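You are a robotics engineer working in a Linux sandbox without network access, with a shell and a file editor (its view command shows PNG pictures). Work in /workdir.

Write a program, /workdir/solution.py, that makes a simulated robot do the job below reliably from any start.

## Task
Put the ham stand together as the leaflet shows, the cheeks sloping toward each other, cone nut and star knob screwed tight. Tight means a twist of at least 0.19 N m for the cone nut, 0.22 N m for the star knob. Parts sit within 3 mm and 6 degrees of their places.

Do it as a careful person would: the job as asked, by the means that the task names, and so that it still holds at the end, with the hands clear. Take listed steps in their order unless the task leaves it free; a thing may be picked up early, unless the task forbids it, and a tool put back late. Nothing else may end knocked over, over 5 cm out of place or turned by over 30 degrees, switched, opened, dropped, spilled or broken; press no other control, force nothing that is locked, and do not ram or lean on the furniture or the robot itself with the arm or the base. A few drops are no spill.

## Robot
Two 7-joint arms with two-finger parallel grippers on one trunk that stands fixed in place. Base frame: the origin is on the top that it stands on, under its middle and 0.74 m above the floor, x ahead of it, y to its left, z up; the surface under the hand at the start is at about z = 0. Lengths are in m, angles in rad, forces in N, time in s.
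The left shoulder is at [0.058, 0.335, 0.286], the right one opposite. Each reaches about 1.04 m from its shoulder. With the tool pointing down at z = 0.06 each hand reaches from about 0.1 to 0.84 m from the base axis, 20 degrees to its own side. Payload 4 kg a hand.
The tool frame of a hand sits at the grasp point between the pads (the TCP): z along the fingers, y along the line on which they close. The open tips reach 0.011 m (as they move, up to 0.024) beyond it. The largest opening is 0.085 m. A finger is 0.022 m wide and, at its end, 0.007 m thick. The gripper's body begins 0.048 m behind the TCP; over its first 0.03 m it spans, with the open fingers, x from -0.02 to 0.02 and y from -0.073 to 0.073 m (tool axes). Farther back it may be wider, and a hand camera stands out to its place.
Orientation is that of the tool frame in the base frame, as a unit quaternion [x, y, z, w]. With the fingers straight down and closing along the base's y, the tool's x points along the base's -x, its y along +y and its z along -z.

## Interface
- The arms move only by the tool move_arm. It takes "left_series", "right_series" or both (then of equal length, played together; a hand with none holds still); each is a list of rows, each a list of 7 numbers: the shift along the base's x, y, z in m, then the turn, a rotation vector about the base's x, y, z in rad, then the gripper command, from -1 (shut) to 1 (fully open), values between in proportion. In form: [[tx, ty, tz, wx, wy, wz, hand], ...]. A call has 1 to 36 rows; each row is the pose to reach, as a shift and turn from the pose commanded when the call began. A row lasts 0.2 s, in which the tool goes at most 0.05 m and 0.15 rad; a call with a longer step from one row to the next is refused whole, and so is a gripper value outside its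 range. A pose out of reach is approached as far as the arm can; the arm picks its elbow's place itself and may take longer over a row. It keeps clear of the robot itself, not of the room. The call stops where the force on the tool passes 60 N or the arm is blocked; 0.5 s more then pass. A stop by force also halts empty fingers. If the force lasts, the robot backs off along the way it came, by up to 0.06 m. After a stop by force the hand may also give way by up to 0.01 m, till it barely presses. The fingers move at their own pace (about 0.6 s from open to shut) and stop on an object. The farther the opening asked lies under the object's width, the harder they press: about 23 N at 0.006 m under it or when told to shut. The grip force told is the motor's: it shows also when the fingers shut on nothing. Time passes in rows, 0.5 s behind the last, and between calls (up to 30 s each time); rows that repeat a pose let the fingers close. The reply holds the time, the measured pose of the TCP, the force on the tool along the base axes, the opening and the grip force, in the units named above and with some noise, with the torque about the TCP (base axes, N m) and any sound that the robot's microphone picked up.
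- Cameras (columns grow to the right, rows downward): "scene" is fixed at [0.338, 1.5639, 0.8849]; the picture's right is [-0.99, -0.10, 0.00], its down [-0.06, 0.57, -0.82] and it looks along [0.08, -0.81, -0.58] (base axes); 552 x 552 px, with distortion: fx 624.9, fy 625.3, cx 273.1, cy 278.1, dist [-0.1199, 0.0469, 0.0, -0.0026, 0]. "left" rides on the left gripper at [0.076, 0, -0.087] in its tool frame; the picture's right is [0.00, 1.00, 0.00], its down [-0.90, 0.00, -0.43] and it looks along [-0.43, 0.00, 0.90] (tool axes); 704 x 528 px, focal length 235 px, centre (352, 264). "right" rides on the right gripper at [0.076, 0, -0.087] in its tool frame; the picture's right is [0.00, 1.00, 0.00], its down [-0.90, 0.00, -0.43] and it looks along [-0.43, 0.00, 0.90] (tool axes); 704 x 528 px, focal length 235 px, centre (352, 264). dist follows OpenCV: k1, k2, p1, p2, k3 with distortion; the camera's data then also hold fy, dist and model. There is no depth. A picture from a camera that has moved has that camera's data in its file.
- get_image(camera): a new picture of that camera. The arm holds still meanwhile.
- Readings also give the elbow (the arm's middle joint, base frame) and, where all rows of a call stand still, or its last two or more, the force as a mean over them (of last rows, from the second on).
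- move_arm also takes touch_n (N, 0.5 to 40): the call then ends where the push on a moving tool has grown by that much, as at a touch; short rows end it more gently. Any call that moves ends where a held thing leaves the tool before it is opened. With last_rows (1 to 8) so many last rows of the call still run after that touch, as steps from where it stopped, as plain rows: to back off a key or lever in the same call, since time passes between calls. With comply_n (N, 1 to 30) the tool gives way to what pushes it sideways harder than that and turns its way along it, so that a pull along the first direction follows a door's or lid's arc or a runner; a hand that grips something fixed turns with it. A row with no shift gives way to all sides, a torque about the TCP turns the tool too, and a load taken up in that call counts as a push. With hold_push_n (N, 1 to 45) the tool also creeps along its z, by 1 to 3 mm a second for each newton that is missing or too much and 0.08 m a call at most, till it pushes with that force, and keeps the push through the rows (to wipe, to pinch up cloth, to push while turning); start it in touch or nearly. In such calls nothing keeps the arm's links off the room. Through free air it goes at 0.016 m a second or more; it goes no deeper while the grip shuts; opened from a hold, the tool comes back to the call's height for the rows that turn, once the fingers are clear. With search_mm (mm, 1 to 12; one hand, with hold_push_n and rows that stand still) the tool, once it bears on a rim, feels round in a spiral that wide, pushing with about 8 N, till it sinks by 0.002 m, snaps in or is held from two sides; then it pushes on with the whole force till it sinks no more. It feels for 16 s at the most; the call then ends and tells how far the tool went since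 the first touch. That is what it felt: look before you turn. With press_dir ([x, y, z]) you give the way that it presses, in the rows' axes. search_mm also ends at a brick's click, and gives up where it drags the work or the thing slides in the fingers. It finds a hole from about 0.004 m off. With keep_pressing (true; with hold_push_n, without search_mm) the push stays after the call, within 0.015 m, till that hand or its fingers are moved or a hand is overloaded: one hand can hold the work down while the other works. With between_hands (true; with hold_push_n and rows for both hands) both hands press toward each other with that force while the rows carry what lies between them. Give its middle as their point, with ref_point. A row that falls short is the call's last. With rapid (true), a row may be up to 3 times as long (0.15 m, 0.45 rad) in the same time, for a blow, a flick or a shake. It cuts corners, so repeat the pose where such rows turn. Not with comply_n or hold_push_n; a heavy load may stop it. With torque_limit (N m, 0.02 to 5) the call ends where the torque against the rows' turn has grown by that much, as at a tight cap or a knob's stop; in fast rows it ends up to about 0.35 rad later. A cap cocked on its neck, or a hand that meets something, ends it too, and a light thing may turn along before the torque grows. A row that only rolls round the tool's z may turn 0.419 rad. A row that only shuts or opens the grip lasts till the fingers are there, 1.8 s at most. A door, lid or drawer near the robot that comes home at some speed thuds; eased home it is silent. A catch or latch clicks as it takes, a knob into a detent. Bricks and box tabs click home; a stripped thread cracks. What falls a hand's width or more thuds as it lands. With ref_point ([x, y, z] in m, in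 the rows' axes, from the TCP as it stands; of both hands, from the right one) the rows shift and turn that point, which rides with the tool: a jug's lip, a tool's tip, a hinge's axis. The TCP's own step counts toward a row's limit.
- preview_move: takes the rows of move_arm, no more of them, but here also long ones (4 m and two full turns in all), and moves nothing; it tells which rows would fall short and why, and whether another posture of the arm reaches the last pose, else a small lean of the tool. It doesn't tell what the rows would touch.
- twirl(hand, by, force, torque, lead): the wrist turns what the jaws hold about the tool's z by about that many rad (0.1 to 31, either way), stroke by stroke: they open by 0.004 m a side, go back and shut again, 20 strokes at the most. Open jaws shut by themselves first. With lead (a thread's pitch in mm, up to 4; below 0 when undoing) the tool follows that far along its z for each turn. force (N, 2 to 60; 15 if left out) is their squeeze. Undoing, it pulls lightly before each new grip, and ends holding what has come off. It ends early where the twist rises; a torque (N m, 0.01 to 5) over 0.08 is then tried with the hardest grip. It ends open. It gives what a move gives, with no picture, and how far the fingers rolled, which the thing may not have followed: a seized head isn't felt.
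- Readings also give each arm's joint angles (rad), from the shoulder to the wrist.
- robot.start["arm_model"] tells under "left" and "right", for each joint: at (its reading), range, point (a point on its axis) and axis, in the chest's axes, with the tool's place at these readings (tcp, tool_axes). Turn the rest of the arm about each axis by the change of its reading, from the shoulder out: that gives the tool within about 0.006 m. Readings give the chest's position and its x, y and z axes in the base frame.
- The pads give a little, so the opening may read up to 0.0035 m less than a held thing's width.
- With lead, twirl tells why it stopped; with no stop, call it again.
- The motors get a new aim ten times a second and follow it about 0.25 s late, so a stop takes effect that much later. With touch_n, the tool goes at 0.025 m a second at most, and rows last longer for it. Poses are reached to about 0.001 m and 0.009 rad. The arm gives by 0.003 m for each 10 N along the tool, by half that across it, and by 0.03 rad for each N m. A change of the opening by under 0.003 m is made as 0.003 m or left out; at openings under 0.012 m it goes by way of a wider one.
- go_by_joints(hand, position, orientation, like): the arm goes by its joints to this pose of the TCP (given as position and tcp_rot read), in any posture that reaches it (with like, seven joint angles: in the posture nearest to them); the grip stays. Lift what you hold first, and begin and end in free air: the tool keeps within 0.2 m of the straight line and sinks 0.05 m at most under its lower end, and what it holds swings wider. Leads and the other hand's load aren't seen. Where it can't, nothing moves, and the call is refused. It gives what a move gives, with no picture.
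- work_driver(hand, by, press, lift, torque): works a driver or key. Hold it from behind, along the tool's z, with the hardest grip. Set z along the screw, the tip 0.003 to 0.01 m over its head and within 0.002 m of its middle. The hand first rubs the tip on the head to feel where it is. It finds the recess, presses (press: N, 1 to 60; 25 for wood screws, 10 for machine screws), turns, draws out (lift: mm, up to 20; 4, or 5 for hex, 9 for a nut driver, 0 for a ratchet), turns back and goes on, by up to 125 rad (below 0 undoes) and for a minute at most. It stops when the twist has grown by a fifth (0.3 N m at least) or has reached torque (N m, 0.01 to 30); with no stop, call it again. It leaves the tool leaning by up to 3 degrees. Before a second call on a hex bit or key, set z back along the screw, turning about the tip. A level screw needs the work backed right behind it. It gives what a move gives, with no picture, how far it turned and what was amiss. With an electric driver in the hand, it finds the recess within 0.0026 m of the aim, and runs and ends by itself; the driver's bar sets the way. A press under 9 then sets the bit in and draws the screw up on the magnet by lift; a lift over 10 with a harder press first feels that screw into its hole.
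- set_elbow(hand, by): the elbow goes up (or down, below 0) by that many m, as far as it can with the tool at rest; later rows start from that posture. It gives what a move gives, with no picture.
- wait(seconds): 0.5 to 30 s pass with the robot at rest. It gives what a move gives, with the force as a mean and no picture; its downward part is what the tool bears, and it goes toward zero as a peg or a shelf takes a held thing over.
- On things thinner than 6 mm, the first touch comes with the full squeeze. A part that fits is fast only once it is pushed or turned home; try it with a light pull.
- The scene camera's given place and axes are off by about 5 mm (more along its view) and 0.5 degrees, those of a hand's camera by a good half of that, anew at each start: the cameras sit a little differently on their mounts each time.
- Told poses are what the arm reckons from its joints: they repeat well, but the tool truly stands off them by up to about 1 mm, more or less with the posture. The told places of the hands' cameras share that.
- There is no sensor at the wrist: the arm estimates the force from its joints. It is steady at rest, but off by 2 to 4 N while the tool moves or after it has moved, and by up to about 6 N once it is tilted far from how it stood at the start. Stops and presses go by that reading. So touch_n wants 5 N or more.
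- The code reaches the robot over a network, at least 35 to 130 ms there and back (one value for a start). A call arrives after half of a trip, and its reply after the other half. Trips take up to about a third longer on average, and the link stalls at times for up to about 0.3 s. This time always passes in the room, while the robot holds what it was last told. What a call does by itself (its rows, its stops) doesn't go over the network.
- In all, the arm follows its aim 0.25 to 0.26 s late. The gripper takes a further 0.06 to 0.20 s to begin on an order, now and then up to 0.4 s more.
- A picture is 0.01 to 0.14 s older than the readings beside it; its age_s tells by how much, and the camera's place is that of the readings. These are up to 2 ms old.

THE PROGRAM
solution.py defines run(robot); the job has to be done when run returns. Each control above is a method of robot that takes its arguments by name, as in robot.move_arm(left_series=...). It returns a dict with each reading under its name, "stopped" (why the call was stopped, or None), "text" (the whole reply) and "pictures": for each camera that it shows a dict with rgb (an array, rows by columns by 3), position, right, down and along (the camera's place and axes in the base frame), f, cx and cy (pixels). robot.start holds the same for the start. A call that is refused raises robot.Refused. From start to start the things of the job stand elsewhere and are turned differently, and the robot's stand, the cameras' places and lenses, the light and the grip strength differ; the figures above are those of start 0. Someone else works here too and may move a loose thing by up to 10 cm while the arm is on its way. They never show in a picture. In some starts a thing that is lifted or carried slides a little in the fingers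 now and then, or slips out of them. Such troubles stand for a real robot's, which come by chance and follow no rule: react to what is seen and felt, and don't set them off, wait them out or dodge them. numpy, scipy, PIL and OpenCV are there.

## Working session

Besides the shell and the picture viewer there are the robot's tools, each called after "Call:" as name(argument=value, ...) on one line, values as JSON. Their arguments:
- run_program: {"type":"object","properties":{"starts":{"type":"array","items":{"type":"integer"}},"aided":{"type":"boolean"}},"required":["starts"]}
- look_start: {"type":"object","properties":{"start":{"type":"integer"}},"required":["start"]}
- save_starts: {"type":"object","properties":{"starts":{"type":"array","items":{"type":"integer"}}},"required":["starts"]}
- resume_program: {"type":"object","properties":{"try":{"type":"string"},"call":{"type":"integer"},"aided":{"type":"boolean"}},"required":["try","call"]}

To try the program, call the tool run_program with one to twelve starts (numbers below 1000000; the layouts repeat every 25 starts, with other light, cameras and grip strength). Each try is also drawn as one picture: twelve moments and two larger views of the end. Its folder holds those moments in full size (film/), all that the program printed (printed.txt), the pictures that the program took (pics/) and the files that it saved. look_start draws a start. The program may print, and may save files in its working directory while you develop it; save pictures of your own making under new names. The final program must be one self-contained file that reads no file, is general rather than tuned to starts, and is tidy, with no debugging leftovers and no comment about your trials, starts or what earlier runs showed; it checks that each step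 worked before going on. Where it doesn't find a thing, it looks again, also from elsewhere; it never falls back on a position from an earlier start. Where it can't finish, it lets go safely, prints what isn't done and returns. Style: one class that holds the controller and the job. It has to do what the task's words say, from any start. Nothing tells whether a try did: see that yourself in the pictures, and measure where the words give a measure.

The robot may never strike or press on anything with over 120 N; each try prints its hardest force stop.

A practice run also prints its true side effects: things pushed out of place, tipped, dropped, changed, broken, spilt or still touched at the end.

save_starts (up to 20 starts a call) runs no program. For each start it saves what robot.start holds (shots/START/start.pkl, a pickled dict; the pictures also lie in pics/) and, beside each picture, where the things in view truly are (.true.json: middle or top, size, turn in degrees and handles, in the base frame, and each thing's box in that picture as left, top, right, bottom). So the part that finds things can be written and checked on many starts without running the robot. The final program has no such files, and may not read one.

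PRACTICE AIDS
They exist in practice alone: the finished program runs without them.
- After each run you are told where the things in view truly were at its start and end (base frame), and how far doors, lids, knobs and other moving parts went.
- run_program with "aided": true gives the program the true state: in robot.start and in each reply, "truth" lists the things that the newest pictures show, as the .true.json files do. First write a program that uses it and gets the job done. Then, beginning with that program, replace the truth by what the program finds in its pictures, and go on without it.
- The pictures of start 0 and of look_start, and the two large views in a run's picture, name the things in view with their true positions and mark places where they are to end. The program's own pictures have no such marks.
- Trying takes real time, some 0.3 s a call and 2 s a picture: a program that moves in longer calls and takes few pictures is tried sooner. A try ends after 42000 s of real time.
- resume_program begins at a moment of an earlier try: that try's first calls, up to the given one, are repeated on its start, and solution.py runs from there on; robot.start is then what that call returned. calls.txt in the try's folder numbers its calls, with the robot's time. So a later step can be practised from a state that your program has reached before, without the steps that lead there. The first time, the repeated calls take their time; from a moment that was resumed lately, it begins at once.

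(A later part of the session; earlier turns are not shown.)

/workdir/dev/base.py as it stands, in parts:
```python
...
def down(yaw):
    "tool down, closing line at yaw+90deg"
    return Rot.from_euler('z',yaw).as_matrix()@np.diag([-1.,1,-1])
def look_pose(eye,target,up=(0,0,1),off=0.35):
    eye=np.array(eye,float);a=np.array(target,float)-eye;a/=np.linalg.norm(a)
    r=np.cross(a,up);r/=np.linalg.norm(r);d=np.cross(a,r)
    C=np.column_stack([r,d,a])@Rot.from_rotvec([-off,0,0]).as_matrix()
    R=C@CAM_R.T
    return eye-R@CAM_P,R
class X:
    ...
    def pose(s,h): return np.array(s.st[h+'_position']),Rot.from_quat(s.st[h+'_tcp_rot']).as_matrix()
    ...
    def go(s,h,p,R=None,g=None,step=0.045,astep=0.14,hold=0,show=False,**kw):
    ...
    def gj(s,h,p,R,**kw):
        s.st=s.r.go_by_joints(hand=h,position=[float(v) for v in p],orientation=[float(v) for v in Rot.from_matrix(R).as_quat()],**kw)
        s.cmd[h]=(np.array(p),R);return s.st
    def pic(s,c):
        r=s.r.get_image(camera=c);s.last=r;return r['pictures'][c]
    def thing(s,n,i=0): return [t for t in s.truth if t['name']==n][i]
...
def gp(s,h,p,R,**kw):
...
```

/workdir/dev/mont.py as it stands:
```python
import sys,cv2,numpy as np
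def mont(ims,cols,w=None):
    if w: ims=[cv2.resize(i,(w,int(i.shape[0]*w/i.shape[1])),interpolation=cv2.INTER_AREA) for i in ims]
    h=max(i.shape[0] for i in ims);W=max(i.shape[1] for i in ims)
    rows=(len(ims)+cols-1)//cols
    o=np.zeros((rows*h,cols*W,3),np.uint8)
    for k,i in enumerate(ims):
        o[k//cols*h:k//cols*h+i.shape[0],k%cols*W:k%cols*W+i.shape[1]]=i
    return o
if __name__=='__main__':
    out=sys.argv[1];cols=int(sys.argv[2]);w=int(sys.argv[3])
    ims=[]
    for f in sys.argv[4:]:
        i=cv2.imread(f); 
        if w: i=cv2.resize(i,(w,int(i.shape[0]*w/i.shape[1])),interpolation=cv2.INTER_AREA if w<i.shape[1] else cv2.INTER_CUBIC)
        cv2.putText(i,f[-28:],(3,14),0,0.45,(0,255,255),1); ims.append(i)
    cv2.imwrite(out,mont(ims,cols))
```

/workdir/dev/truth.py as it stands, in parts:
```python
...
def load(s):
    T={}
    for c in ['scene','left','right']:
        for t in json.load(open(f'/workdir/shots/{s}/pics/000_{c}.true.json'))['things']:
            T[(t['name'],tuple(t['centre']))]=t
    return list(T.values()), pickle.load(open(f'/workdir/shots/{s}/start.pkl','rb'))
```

Call:
run_program(starts=[0], aided=true)

```text
start 0: the program crashed; ended at 41 s after 28 calls; force stops 1, the hardest at 67 N; side effects: none; picture: runs/007_start0/film.png
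truly, at the start (base frame, m): ham stand board middle [0.445, 0.381, 0.02], turned -134.0 degrees; stand post middle [0.259, 0.25, 0.1], turned -168.0 degrees; stand arm middle [0.288, 0.487, 0.009], turned 53.0 degrees; hoof rest middle [0.218, 0.082, 0.049], turned -142.0 degrees; side cheek middle [0.774, 0.659, 0.039], turned 82.0 degrees; side cheek middle [0.662, 0.736, 0.039], turned 99.0 degrees; steel dish middle [0.497, 0.684, 0.008], turned 43.0 degrees; cone nut middle [0.744, 0.413, 0.014], turned -173.0 degrees; star knob middle [0.102, 0.049, 0.014], turned 161.0 degrees; cheek holder middle [0.651, 0.58, 0.013], turned -135.0 degrees; leaflet middle [0.579, 0.158, 0.133], turned -130.0 degrees; parts block middle [0.261, 0.116, 0.013], turned -142.0 degrees
truly, at the end (base frame, m): ham stand board middle [0.445, 0.381, 0.02], turned -134.0 degrees; stand post middle [0.259, 0.25, 0.1], turned -168.0 degrees; stand arm middle [0.288, 0.487, 0.009], turned 53.0 degrees; hoof rest middle [0.218, 0.082, 0.049], turned -142.0 degrees; side cheek middle [0.774, 0.659, 0.039], turned 82.0 degrees; side cheek middle [0.741, 0.739, 0.012], turned 104.0 degrees; steel dish middle [0.593, 0.701, 0.008], turned 43.0 degrees; cone nut middle [0.744, 0.413, 0.014], turned -173.0 degrees; star knob middle [0.102, 0.049, 0.014], turned 161.0 degrees; cheek holder middle [0.651, 0.58, 0.013], turned -135.0 degrees; empty drink can middle [0.827, 0.94, 0.068], turned 57.0 degrees; empty drink can middle [0.636, 1.061, 0.068], turned -66.0 degrees; leaflet middle [0.579, 0.158, 0.133], turned -130.0 degrees; parts block middle [0.261, 0.116, 0.013], turned -142.0 degrees
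left [ 0.98  0.42 -0.09 -1.02 -0.96 -0.82] [-1.627, 1.445, -1.065, 1.895, 0.7, -0.513, 0.77] [0.028, 0.746, 0.344] [ 0.0003 -0.      0.0008]
cheek 3.2986722862692828 0.6108652381980153 [0.59657489 0.72563768 0.04698542]
gp left [ 1.13  0.65 -0.09 -1.4   0.11 -1.65] [-1.477, 1.826, -1.782, 0.887, 0.513, 1.148, 1.499] [0.0858, 0.738, 0.186] [ 0.0002 -0.0006  0.0003]
cheek 2.6179938779914944 0.6108652381980153 [0.60463392 0.76912032 0.04698542]
  ! clock: 40.6
left_position: [0.6539, 0.7177, 0.0148]
left_tcp_rot: [0.936, 0.004, 0.322, 0.142]
left_wrist_force: [2.1, -0.9, 4.5]
left_wrist_torque: [0.17, 0.14, 0.04]
left_gripper_width: 0.0825
left_grasp_force: 0.2
left_joint angles: [-1.283, 1.484, -1.211, 1.112, 0.733, 0.768, 0.534]
left_elbow: [0.1699, 0.734, 0.328]
right_position: [0.3763, 0.0073, 0.3529]
right_tcp_rot: [0.0, 1.0, 0.0, 0.0]
right_wrist_force: [0.1, -0.3, 0.3]
right_wrist_torque: [0.04, -0.03, 0.06]
right_gripper_width: 0.0851
right_grasp_force: 0.2
right_joint angles: [0.822, 0.36, 0.012, 1.265, -0.005, 1.517, 2.33]
right_elbow: [0.1652, -0.2252, 0.68]
left joints allow a turn about the tool's z of: [2.618, -4.538]
chest position: [-0.0, -0.0001, 0.286]
chest axes: [[1.0, -0.0001, 0.0001], [0.0001, 1.0, 0.0001], [-0.0001, -0.0001, 1.0]]
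stops so far: 1, the hardest at 67 N
stopped in row 9 (left hand): the force on the tool passed its limit at 67 N (the readings are from after the stop); the commanded pose is now the measured one
Traceback (most recent call last):
  File "solution.py", line 97, in run
    shot(h,'cheek',c,260,35,.17,0.)
    ~~~~^^^^^^^^^^^^^^^^^^^^^^^^^^^
  File "solution.py", line 84, in shot
    x.gp(h,[p[0],p[1],max(p[2],.14)],R)
    ~~~~^^^^^^^^^^^^^^^^^^^^^^^^^^^^^^^
  File "solution.py", line 72, in gp
    j=min(n,i+20);follow(s,h,P[i+1:j+1],**kw);i=j
                  ~~~~~~^^^^^^^^^^^^^^^^^^^^^
  File "solution.py", line 60, in follow
    s.st=s.r.move_arm(**{h+'_series':rows},**kw);s.cmd[h]=poses[i:i+36][-1]
         ~~~~~~~~~~~~^^^^^^^^^^^^^^^^^^^^^^^^^^^
Refused: row 1 steps farther than a row can; nothing moved
```

```bash
cd /workdir; python3 - <<'E'
import pickle,cv2,sys
sys.path.insert(0,'dev')
from mont import mont
o=pickle.load(open('runs/007_start0/e1.pkl','rb'))
cv2.imwrite('v/a.png',mont([cv2.resize(e[2]['rgb'][80:360,190:520,::-1],None,fx=1.5,fy=1.5,interpolation=cv2.INTER_CUBIC) for e in o],4))
E
```

```text
Traceback (most recent call last):
  File "<stdin>", line 4, in <module>
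FileNotFoundError: [Errno 2] No such file or directory: 'runs/007_start0/e1.pkl'
```

View /workdir/v/a.png

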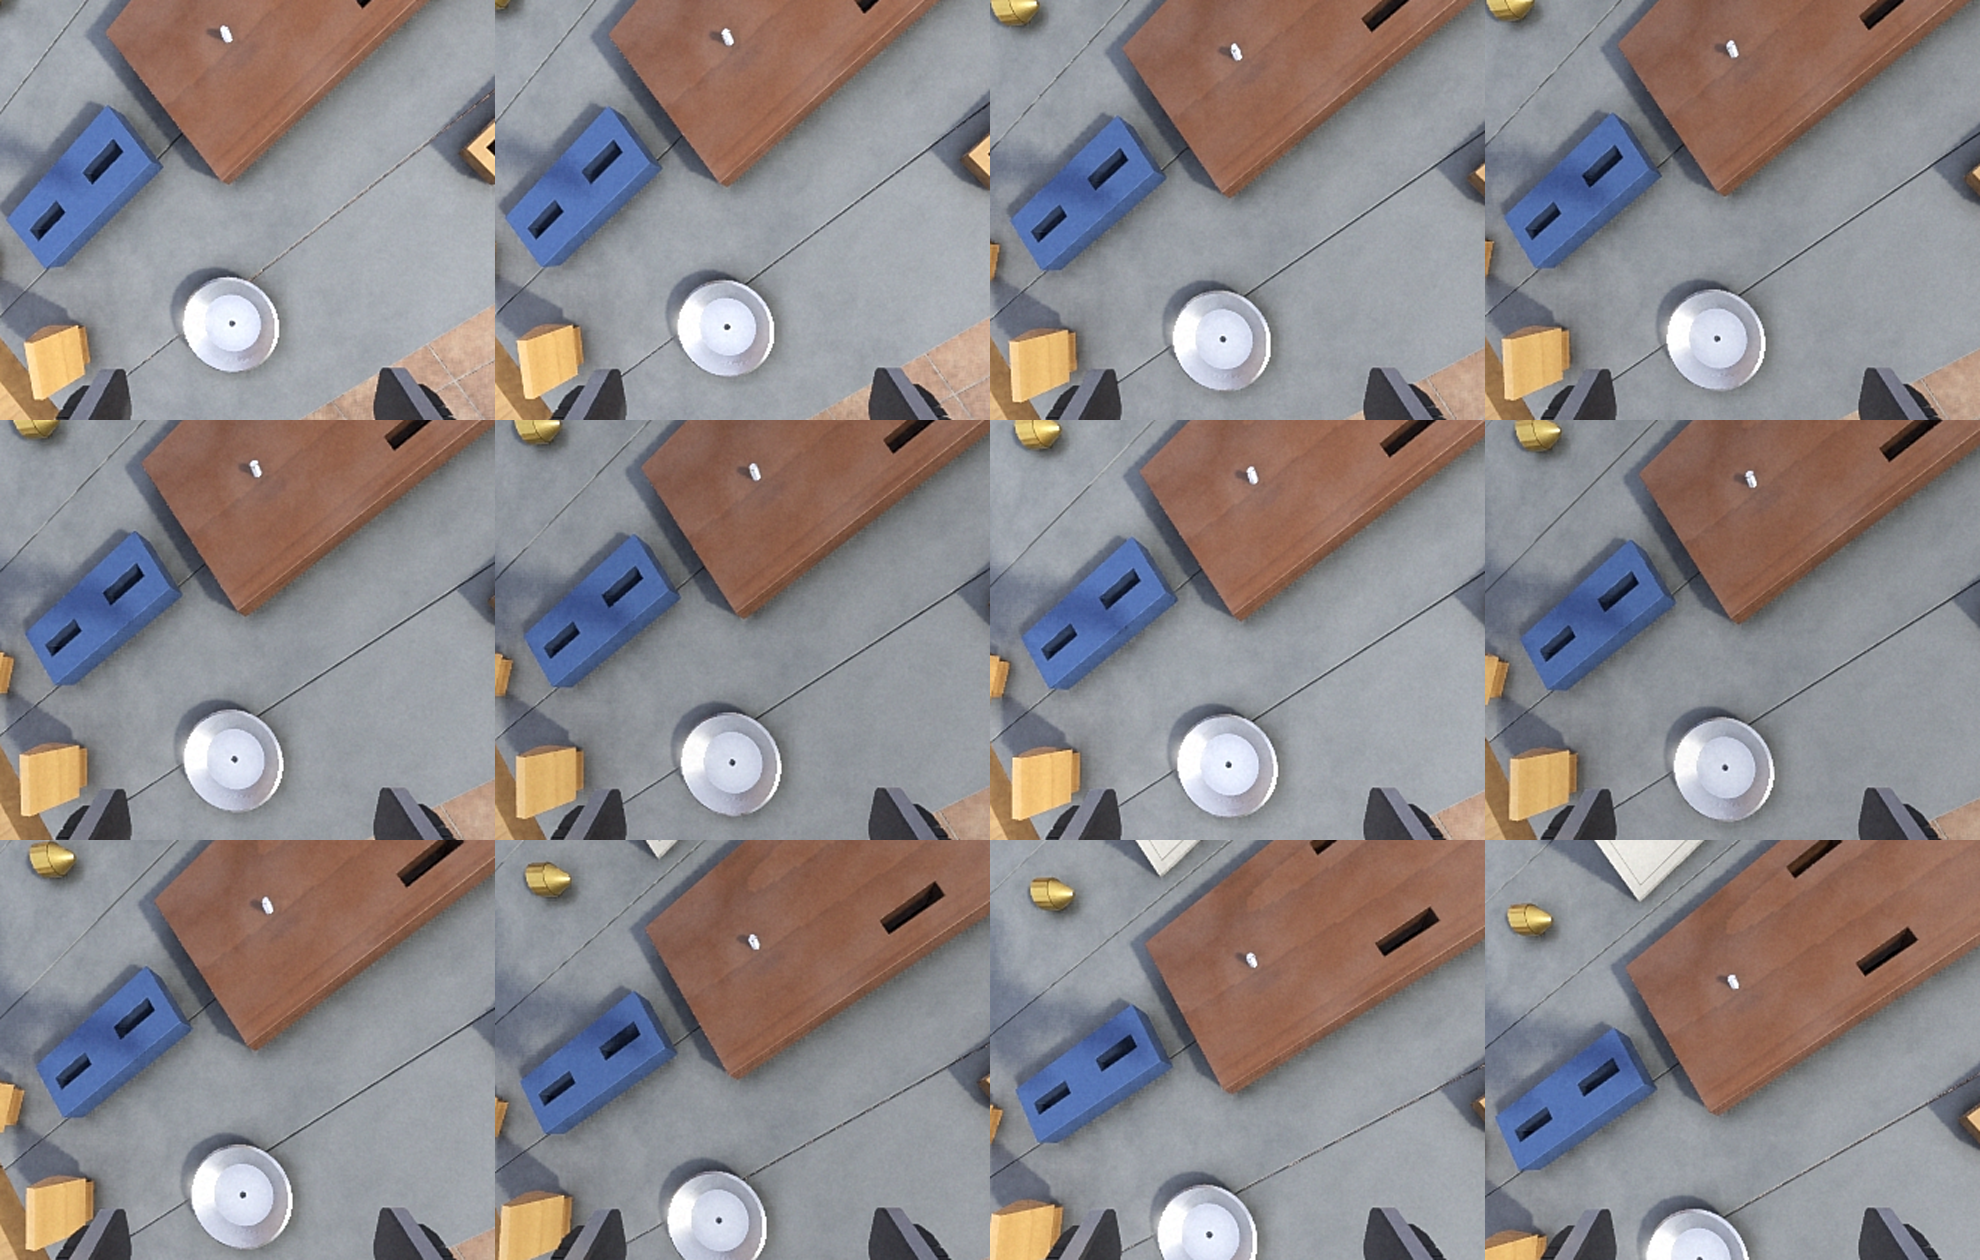

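```bash
cd /workdir; grep -E '^gp' runs/007_start0/printed.txt; python3 - <<'E'
import pickle,cv2,sys,glob
sys.path.insert(0,'dev')
from mont import mont
F=sorted(glob.glob('runs/007_start0/pics/*_left.png'))[1:];print(F)
cv2.imwrite('v/a.png',mont([cv2.resize(cv2.imread(f)[120:360,210:500],None,fx=2,fy=2,interpolation=cv2.INTER_CUBIC) for f in F],3))
E
```

```text
gp left [ 0.55  0.52  0.27  0.    0.   -0.05] [-0.723, 0.557, -0.293, 1.312, 0.162, 1.297, -0.072] [0.222, 0.4799, 0.6442] [-0.0004  0.0002  0.0004]
gp left [ 0.74  0.41  0.15 -0.07 -0.32 -0.22] [-1.187, 0.565, -0.632, 1.89, 0.569, 0.508, -0.3] [0.1371, 0.538, 0.643] [ 0.0007 -0.0002  0.0002]
gp left [ 1.33  0.55 -0.04 -1.18  0.35 -1.86] [-1.913, 1.679, -1.557, 1.447, 0.496, 1.016, 1.381] [-0.0921, 0.7211, 0.2471] [-0.0001  0.0001  0.    ]
gp left [ 1.55  0.35 -0.15 -1.59 -0.04 -1.55] [-2.4, 2.03, -1.408, 2.049, 0.641, 0.332, 1.393] [-0.2269, 0.5791, 0.105] [-0.0005  0.0008  0.0004]
gp left [ 0.62  0.51  0.13 -0.05 -0.5  -0.1 ] [-0.668, 0.688, -0.068, 1.581, -0.009, 0.37, 0.11] [0.2659, 0.4989, 0.6109] [-0.0012  0.0001 -0.0005]
gp left [ 0.98  0.42 -0.09 -1.02 -0.96 -0.82] [-1.627, 1.445, -1.065, 1.895, 0.7, -0.513, 0.77] [0.028, 0.746, 0.344] [ 0.0003 -0.      0.0008]
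gp left [ 1.13  0.65 -0.09 -1.4   0.11 -1.65] [-1.477, 1.826, -1.782, 0.887, 0.513, 1.148, 1.499] [0.0858, 0.738, 0.186] [ 0.0002 -0.0006  0.0003]
['runs/007_start0/pics/006_left.png', 'runs/007_start0/pics/011_left.png', 'runs/007_start0/pics/016_left.png', 'runs/007_start0/pics/021_left.png', 'runs/007_start0/pics/026_left.png', 'runs/007_start0/pics/031_left.png']
```

View /workdir/v/a.png

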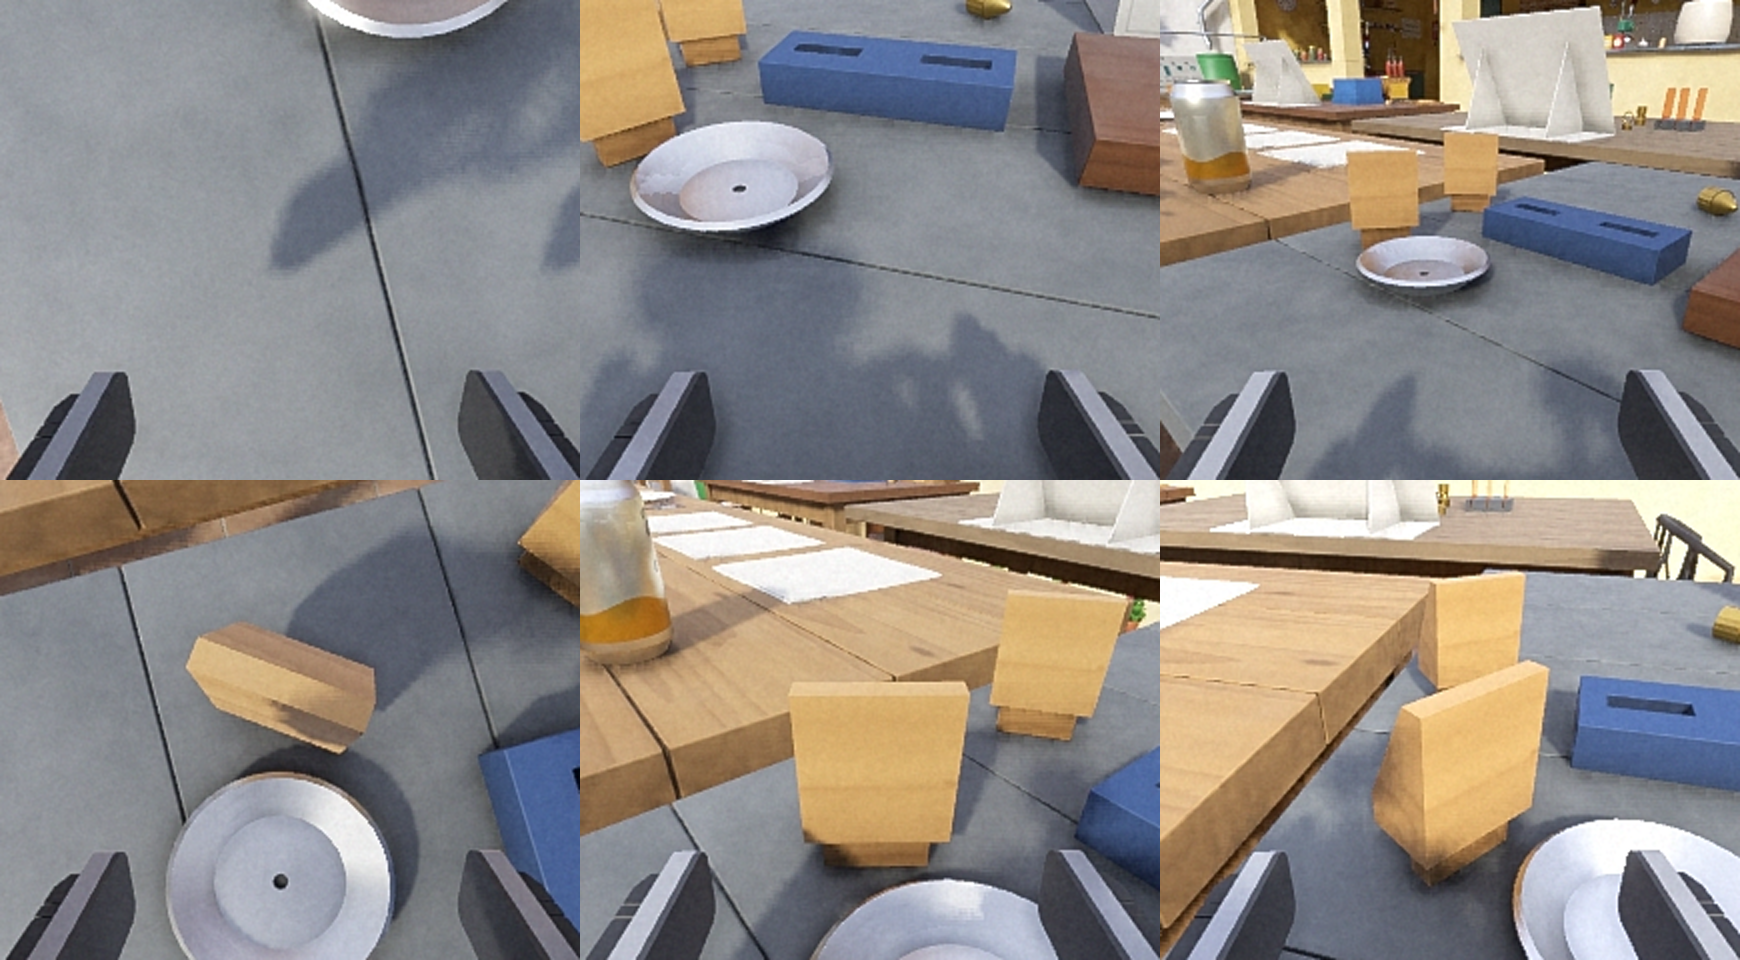

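```bash
cd /workdir
cat > dev/e1.py <<'E'
def run(robot):
    x=X(robot);out=[]
    def up(h):
        t=x.st['clock'];x.st=robot.set_elbow(hand=h,by=0.3);print('elbow',x.st['clock']-t,x.st[h+'_joint angles'],x.st[h+'_elbow'],x.st['text'].split('\n')[-1])
    def shot(h,name,tg,az,el,d,off=0.3,flip=False):
        az=np.radians(az);el=np.radians(el);tg=np.array(tg,float)
        eye=tg+d*np.array([np.cos(el)*np.cos(az),np.cos(el)*np.sin(az),np.sin(el)])
        p,R=look_pose(eye,tg,up=np.array((-np.cos(az),-np.sin(az),.3))*(-1 if flip else 1),off=off)
        p0,R0=x.cmd[h]
        x.go(h,[p0[0],p0[1],max(p0[2],.17)])
        x.gp(h,[p[0],p[1],max(p[2],.17)],R);up(h)
        r=x.go(h,p,R,hold=2)
        im=x.pic(h);out.append((name,h,im,x.pose(h)));print(name,az,el,p)
        pickle.dump(out,open('e1.pkl','wb'))
    h='left'
    T=lambda n,i=0:np.array(x.thing(n,i)['centre'])
    x.gp(h,[0.5,0.5,0.25],down(np.pi+.5));up(h)
    c=T('cone nut')
    shot(h,'nut',c,180,70,.13,0.1)
    shot(h,'nut',c,120,65,.13,0.1)
    b=T('ham stand board')+[0,0,.02]
    shot(h,'board',b,136,75,.22,0.1)
    shot(h,'board',b+np.array([.07,.07,0]),136,45,.17,0.)
    shot(h,'board',b+np.array([.07,.07,0]),190,65,.15,0.1)
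    shot(h,'board',b+np.array([-.03,-.03,0]),130,80,.17,0.1)
    c=T('side cheek',1)
    shot(h,'cheek',c,270,45,.17,0.)
    x.go(h,x.cmd[h][0]+[0,0,.15])
    x.gp(h,[0.45,0.3,0.38],down(np.pi));up(h)
    x.go('right',[0.37,-0.1,0.45])
    x.gp('right',[0.37,-0.1,0.45],down(-np.pi/2))
    p,R=look_pose([0.45,0.02,0.52],[0.45,0.3,0.52],off=0.1)
    x.gp('right',p,R)
    for yaw,g in((np.pi,1),(np.pi/2,1),(np.pi/2,-1),(np.pi*1.5,0)):
        x.g[h]=g
        x.gp(h,[0.45,0.3,0.38],down(yaw));x.go(h,[0.45,0.3,0.38],hold=5)
        im=x.pic('right');out.append(('hand','right',im,x.pose(h)))
        pickle.dump(out,open('e1.pkl','wb'))
    t=x.st['clock']
    r=x.gj(h,[0.4,0.6,0.3],down(np.pi),like=[-0.67,0.3,0,1.5,0,1.3,0.6]);print(r['text'],r['clock']-t)
    print(robot.preview_move(left_series=[[0.6,0,0,0,0,0,1]]))
E
cat dev/base.py dev/e1.py > solution.py
```

```text
(no output)
```

Call:
run_program(starts=[0], aided=true)

```text
start 0: the program ran to its end; ended at 101 s after 59 calls; force stops 0; side effects: none; picture: runs/008_start0/film.png
truly, at the start (base frame, m): ham stand board middle [0.445, 0.381, 0.02], turned -134.0 degrees; stand post middle [0.259, 0.25, 0.1], turned -168.0 degrees; stand arm middle [0.288, 0.487, 0.009], turned 53.0 degrees; hoof rest middle [0.218, 0.082, 0.049], turned -142.0 degrees; side cheek middle [0.774, 0.659, 0.039], turned 82.0 degrees; side cheek middle [0.662, 0.736, 0.039], turned 99.0 degrees; steel dish middle [0.497, 0.684, 0.008], turned 43.0 degrees; cone nut middle [0.744, 0.413, 0.014], turned -173.0 degrees; star knob middle [0.102, 0.049, 0.014], turned 161.0 degrees; cheek holder middle [0.651, 0.58, 0.013], turned -135.0 degrees; leaflet middle [0.579, 0.158, 0.133], turned -130.0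 degrees; parts block middle [0.261, 0.116, 0.013], turned -142.0 degrees
truly, at the end (base frame, m): ham stand board middle [0.445, 0.381, 0.02], turned -134.0 degrees; stand post middle [0.259, 0.25, 0.1], turned -168.0 degrees; stand arm middle [0.288, 0.487, 0.009], turned 53.0 degrees; hoof rest middle [0.218, 0.082, 0.049], turned -142.0 degrees; side cheek middle [0.774, 0.659, 0.039], turned 82.0 degrees; side cheek middle [0.662, 0.736, 0.039], turned 99.0 degrees; steel dish middle [0.497, 0.684, 0.008], turned 43.0 degrees; cone nut middle [0.804, 0.442, 0.014], turned -68.0 degrees; star knob middle [0.102, 0.049, 0.014], turned 161.0 degrees; cheek holder middle [0.651, 0.58, 0.013], turned -135.0 degrees; leaflet middle [0.585, 0.143, 0.133], turned -133.0 degrees
r_width: 0.0425
left_grasp_force: 0.1
left_joint angles: [-0.682, 0.311, -0.009, 1.51, 0.002, 1.319, 0.674]
left_elbow: [0.1559, 0.4149, 0.6871]
right_position: [0.45, 0.1277, 0.4773]
right_tcp_rot: [0.407, 0.408, 0.578, -0.577]
right_wrist_force: [2.3, 2.5, 2.4]
right_wrist_torque: [-0.65, -0.19, 1.14]
right_gripper_width: 0.0851
right_grasp_force: 0.0
right_joint angles: [0.326, 0.62, -0.106, 1.909, -2.061, 1.583, 2.611]
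right_elbow: [0.293, -0.257, 0.629]
chest position: [-0.0, -0.0001, 0.286]
chest axes: [[1.0, 0.0, 0.0], [0.0, 1.0, 0.0], [0.0, 0.0, 1.0]] 9.5
{'stopped': None, 'text': 'left hand would fall short: row 1 (row 1: joint 4 at its end (1 is at the shoulder); short by 0.338 m and 0.0 rad; no clear posture reaches the last pose from here)', 'left hand would fall short': 'row 1 (row 1: joint 4 at its end (1 is at the shoulder); short by 0.338 m and 0.0 rad; no clear posture reaches the last pose from here)', 'truth': [{'name': 'ham stand board', 'centre': [0.445, 0.381, 0.02], 'size': [0.35, 0.15, 0.04], 'yaw': -134.0, 'tilt': 0, 'foot_top_z': [0.0, 0.04]}, {'name': 'stand post', 'centre': [0.259, 0.25, 0.1], 'size': [0.036, 0.036, 0.2], 'yaw': -168.0, 'tilt': 0, 'foot_top_z': [0.0, 0.2]}, {'name': 'stand arm', 'centre': [0.288, 0.487, 0.009], 'size': [0.106, 0.036, 0.018], 'yaw': 53.0, 'tilt': 0, 'foot_top_z': [0.0, 0.018]}, {'name': 'hoof rest', 'centre': [0.218, 0.082, 0.049], 'size': [0.018, 0.062, 0.078], 'yaw': -142.0, 'tilt': 0, 'foot_top_z': [0.01, 0.088]}, {'name': 'side cheek', 'centre': [0.774, 0.659, 0.039], 'size': [0.052, 0.032, 0.078], 'yaw': 82.0, 'tilt': 0, 'foot_top_z': [0.0, 0.078]}, {'name': 'side cheek', 'centre': [0.662, 0.736, 0.039], 'size': [0.052, 0.032, 0.078], 'yaw': 99.0, 'tilt': 0, 'foot_top_z': [0.0, 0.078]}, {'name': 'steel dish', 'centre': [0.497, 0.684, 0.008], 'size': [0.092, 0.092, 0.016], 'yaw': 43.0, 'tilt': 0, 'foot_top_z': [0.0, 0.016]}, {'name': 'cone nut', 'centre': [0.804, 0.442, 0.014], 'size': [0.027, 0.027, 0.04], 'yaw': -68.0, 'tilt': 90, 'foot_top_z': [-0.006, 0.033]}, {'name': 'star knob', 'centre': [0.102, 0.049, 0.014], 'size': [0.042, 0.042, 0.028], 'yaw': 161.0, 'tilt': 0, 'foot_top_z': [0.0, 0.028]}, {'name': 'cheek holder',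 'centre': [0.651, 0.58, 0.013], 'size': [0.15, 0.06, 0.026], 'yaw': -135.0, 'tilt': 0, 'foot_top_z': [0.0, 0.026]}, {'name': 'leaflet', 'centre': [0.585, 0.143, 0.133], 'size': [0.42, 0.193, 0.265], 'yaw': -133.0, 'tilt': 0, 'foot_top_z': [0.0, 0.265]}], 'pictures': {}}
```

```bash
cd /workdir; grep -E '^(gp|elbow)' runs/008_start0/printed.txt; rm v/a.png; python3 - <<'E'
import pickle,cv2,sys
sys.path.insert(0,'dev')
from mont import mont
o=pickle.load(open('runs/008_start0/e1.pkl','rb'))
cv2.imwrite('v/a.png',mont([cv2.resize(e[2]['rgb'][100:380,190:520,::-1],None,fx=1.5,fy=1.5,interpolation=cv2.INTER_CUBIC) for e in o],4))
E
```

```text
gp left [0.37 0.47 0.27 0.   0.   0.13] [-0.576, 0.452, -0.314, 1.487, 0.148, 1.22, -0.255] [0.21, 0.4339, 0.6652] [-0.0001  0.     -0.0001]
elbow 0.9000000000000004 [-0.576, 0.452, -0.314, 1.485, 0.147, 1.222, -0.257] [0.21, 0.4339, 0.6652] chest axes: [[1.0, 0.0, 0.0], [0.0, 1.0, 0.0], [0.0, 0.0, 1.0]]
gp left [ 0.19  0.45  0.12 -0.13 -0.68 -0.19] [-0.38, 0.604, -0.283, 1.796, 0.387, 0.086, -0.171] [0.2789, 0.424, 0.6329] [-0.0003  0.0003  0.0005]
elbow 0.7999999999999989 [-0.38, 0.604, -0.283, 1.798, 0.387, 0.082, -0.171] [0.2779, 0.424, 0.6328] chest axes: [[1.0, 0.0, 0.0], [0.0, 1.0, 0.0], [0.0, 0.0, 1.0]]
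gp left [ 0.52  0.63  0.1  -0.78 -0.01 -1.56] [-0.916, 1.283, -1.269, 1.007, 0.436, 1.122, 1.223] [0.297, 0.655, 0.411] [-0.0002  0.0001 -0.0004]
elbow 3.0999999999999996 [-0.635, 0.998, -0.281, 1.023, -0.593, 1.175, 1.773] [0.3409, 0.5439, 0.5162] chest axes: [[1.0, 0.0, 0.0], [0.0, 1.0, 0.0], [0.0, 0.0, 1.0]]
gp left [ 0.82  0.3   0.14 -0.6   0.01 -1.59] [-1.096, 0.332, -0.337, 2.238, -0.792, 0.733, 2.185] [0.1169, 0.4531, 0.684] [-0.0006 -0.0001  0.0009]
elbow 0.8999999999999986 [-1.091, 0.335, -0.335, 2.232, -0.785, 0.737, 2.176] [0.1181, 0.4539, 0.6839] chest axes: [[1.0, 0.0, 0.0], [0.0, 1.0, 0.0], [0.0, 0.0, 1.0]]
gp left [ 1.07  0.42 -0.01 -1.18  0.33 -1.84] [-1.375, 0.894, -0.44, 1.946, -1.011, 1.059, 2.644] [0.1181, 0.651, 0.551] [-0.0002  0.0002  0.0005]
elbow 1.3999999999999986 [-1.182, 0.84, -0.152, 1.955, -1.141, 1.243, 2.752] [0.1729, 0.621, 0.5681] chest axes: [[1.0, 0.0, 0.0], [0.0, 1.0, 0.0], [0.0, 0.0, 1.0]]
gp left [ 0.38  0.2   0.1  -0.16 -0.76 -0.2 ] [-0.606, 0.335, -0.206, 2.529, -2.747, 0.414, 3.058] [0.1692, 0.4118, 0.684] [ 0.0015 -0.0004 -0.0225]
elbow 0.9000000000000057 [-0.606, 0.335, -0.206, 2.527, -2.744, 0.414, 3.056] [0.1692, 0.4131, 0.684] chest axes: [[1.0, 0.0, 0.0], [0.0, 1.0, 0.0], [0.0, 0.0, 1.0]]
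gp left [ 0.68  0.29  0.15 -0.52 -0.01 -1.55] [-1.386, 1.525, -2.143, 2.251, -1.95, -1.459, 3.056] [0.1229, 0.7462, 0.31] [-0.0003 -0.0013 -0.0002]
elbow 0.8999999999999986 [-1.386, 1.525, -2.143, 2.251, -1.95, -1.459, 3.056] [0.1229, 0.7462, 0.31] chest axes: [[1.0, 0.0, 0.0], [0.0, 1.0, 0.0], [0.0, 0.0, 1.0]]
gp left [ 0.08  0.6  -0.01  1.22 -0.1   1.49] [-0.454, 1.262, -0.86, 1.203, -1.154, -1.796, 0.932] [0.4159, 0.5121, 0.4179] [ 0.0004 -0.0004  0.0005]
elbow 2.299999999999997 [-0.154, 1.087, -0.141, 1.229, -1.672, -1.363, 0.864] [0.4272, 0.392, 0.4821] chest axes: [[1.0, 0.0, 0.0], [0.0, 1.0, 0.0], [0.0, 0.0, 1.0]]
gp left [-0.08  0.39  0.4   0.    0.    0.08] [-0.756, 0.414, -1.279, 1.398, -2.744, -1.611, 2.667] [0.172, 0.4492, 0.6741] [-0.0005  0.      0.0003]
elbow 2.3999999999999986 [-0.246, 0.206, -0.412, 1.408, -3.06, -1.541, 2.985] [0.14, 0.3559, 0.6981] chest axes: [[1.0, 0.0, 0.0], [0.0, 1.0, 0.0], [0.0, 0.0, 1.0]]
gp right [0.64 0.39 0.47 0.   0.   0.93] [0.766, 0.18, 0.178, 1.201, -0.035, 1.761, 0.969] [0.1189, -0.2809, 0.7001] [ 0.0004  0.0001 -0.0001]
gp right [ 0.4   0.42  0.09  1.76 -0.75  1.17] [0.326, 0.616, -0.105, 1.911, -2.061, 1.58, 2.609] [0.2919, -0.257, 0.629] [ 0.0003 -0.0002 -0.0003]
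gp left [-0.08  0.39  0.4   0.    0.    0.08] [-0.248, 0.208, -0.414, 1.408, -3.06, -1.541, 2.983] [0.14, 0.3559, 0.6981] [-0.0003 -0.0004  0.0003]
gp left [-0.08  0.39  0.4   0.    0.   -1.49] [-0.651, 0.942, -2.053, 1.405, -2.197, -2.047, 3.063] [0.3191, 0.546, 0.5381] [-0.0008 -0.0003 -0.0005]
gp left [-0.08  0.39  0.4   0.    0.   -1.49] [-0.651, 0.941, -2.049, 1.403, -2.199, -2.047, 3.063] [0.3191, 0.546, 0.5381] [-0.001  -0.0002 -0.0004]
gp left [-0.08  0.39  0.4   0.    0.    1.65] [-0.714, 0.384, -1.194, 1.393, -2.782, -1.606, 0.548] [0.1691, 0.437, 0.678] [-0.0008 -0.0009 -0.0002]
```

View /workdir/v/a.png

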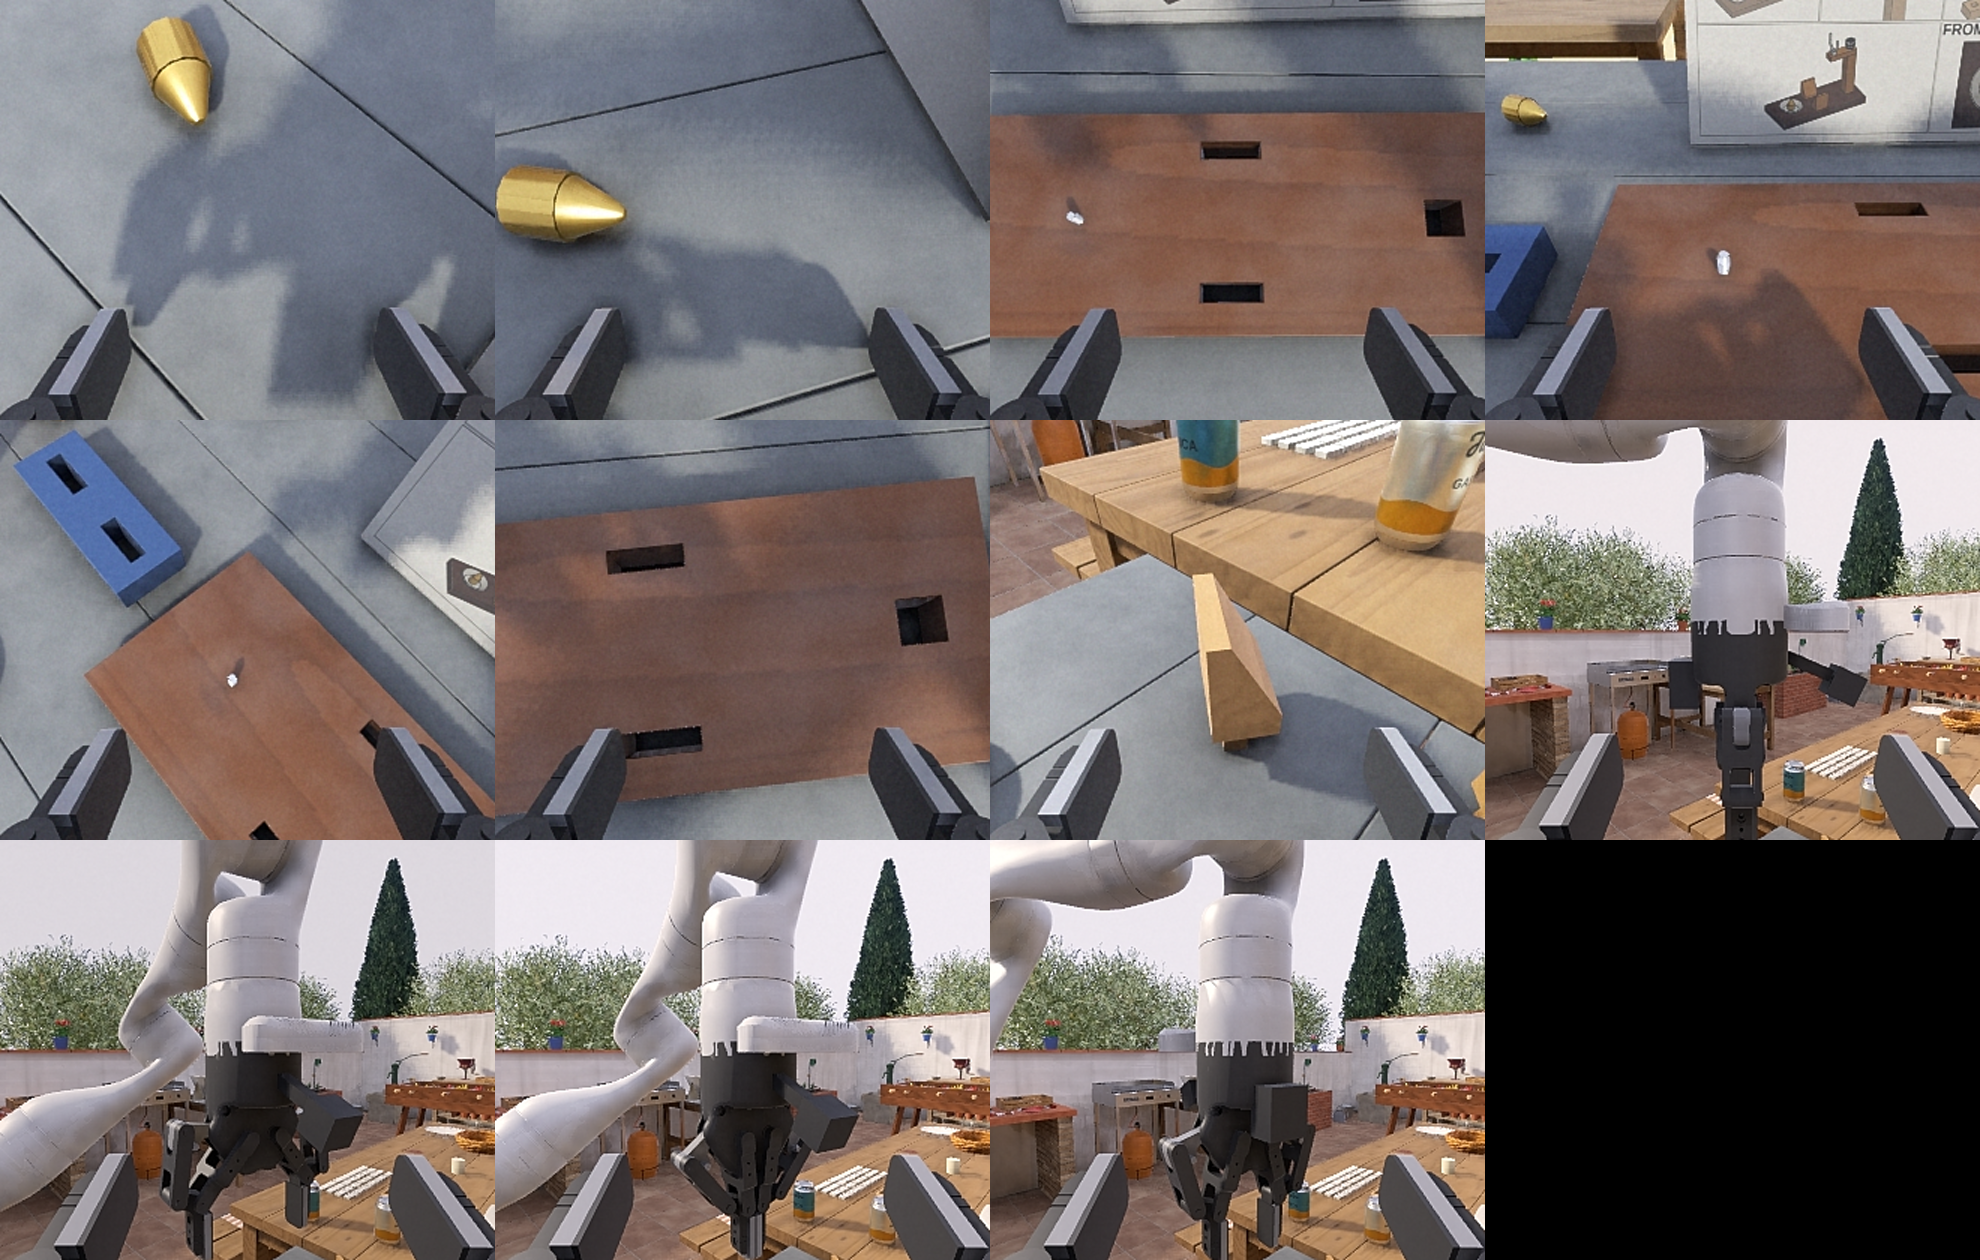

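```bash
cd /workdir
cat > dev/meas.py <<'E'
import numpy as np,cv2,json,pickle
def cam(p):
    return dict(p=np.array(p['position']),R=np.column_stack([p['right'],p['down'],p['along']]),f=p['f'],cx=p['cx'],cy=p['cy'],rgb=p.get('rgb'))
def load(f):
    d=json.load(open(f.replace('.png','.json')));d['rgb']=cv2.imread(f)[...,::-1];return cam(d)
def proj(c,P):
    q=(np.array(P)-c['p'])@c['R'];return np.stack([c['cx']+c['f']*q[...,0]/q[...,2],c['cy']+c['f']*q[...,1]/q[...,2]],-1)
def rect(c,o,u,v,ur,vr,res=0.0002,grid=0.01):
    U,V=np.meshgrid(np.arange(ur[0],ur[1],res),np.arange(vr[1],vr[0],-res))
    P=np.array(o)+U[...,None]*np.array(u)+V[...,None]*np.array(v)
    uv=proj(c,P).astype(np.float32)-0.5
    im=cv2.remap(np.ascontiguousarray(c['rgb'][...,::-1]),uv[...,0],uv[...,1],cv2.INTER_CUBIC)
    ov=im.copy()
    for a in np.arange(np.ceil(ur[0]/grid)*grid,ur[1],grid):
        x=int(round((a-ur[0])/res));cv2.line(ov,(x,0),(x,9999),(0,255,0),1);cv2.putText(im,'%d'%round(a*1000),(x+1,10),0,.35,(0,255,255))
    for a in np.arange(np.ceil(vr[0]/grid)*grid,vr[1],grid):
        y=int(round((vr[1]-a)/res));cv2.line(ov,(0,y),(9999,y),(0,255,0),1);cv2.putText(im,'%d'%round(a*1000),(1,y-1),0,.35,(0,255,255))
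    return cv2.addWeighted(im,.75,ov,.25,0)
def ax(yaw):
    a=np.radians(yaw);return np.array([np.cos(a),np.sin(a),0]),np.array([-np.sin(a),np.cos(a),0])
Z=np.array([0,0,1.])
E
python3 - <<'E'
import sys;sys.path.insert(0,'dev')
from meas import *
from mont import mont
o=pickle.load(open('runs/008_start0/e1.pkl','rb'))
ims=[]
for k,(u,ur) in zip((7,8,9),((0,0),(0,0),(0,0))):
    c=cam(o[k][2]);p,R=o[k][3]
    ims.append(rect(c,p,R[:,0] if k==7 else R[:,1],-R[:,2],(-.11,.12),(-.03,.36),res=0.0004,grid=0.02))
cv2.imwrite('v/a.png',mont(ims,3))
E
```

```text
(no output)
```

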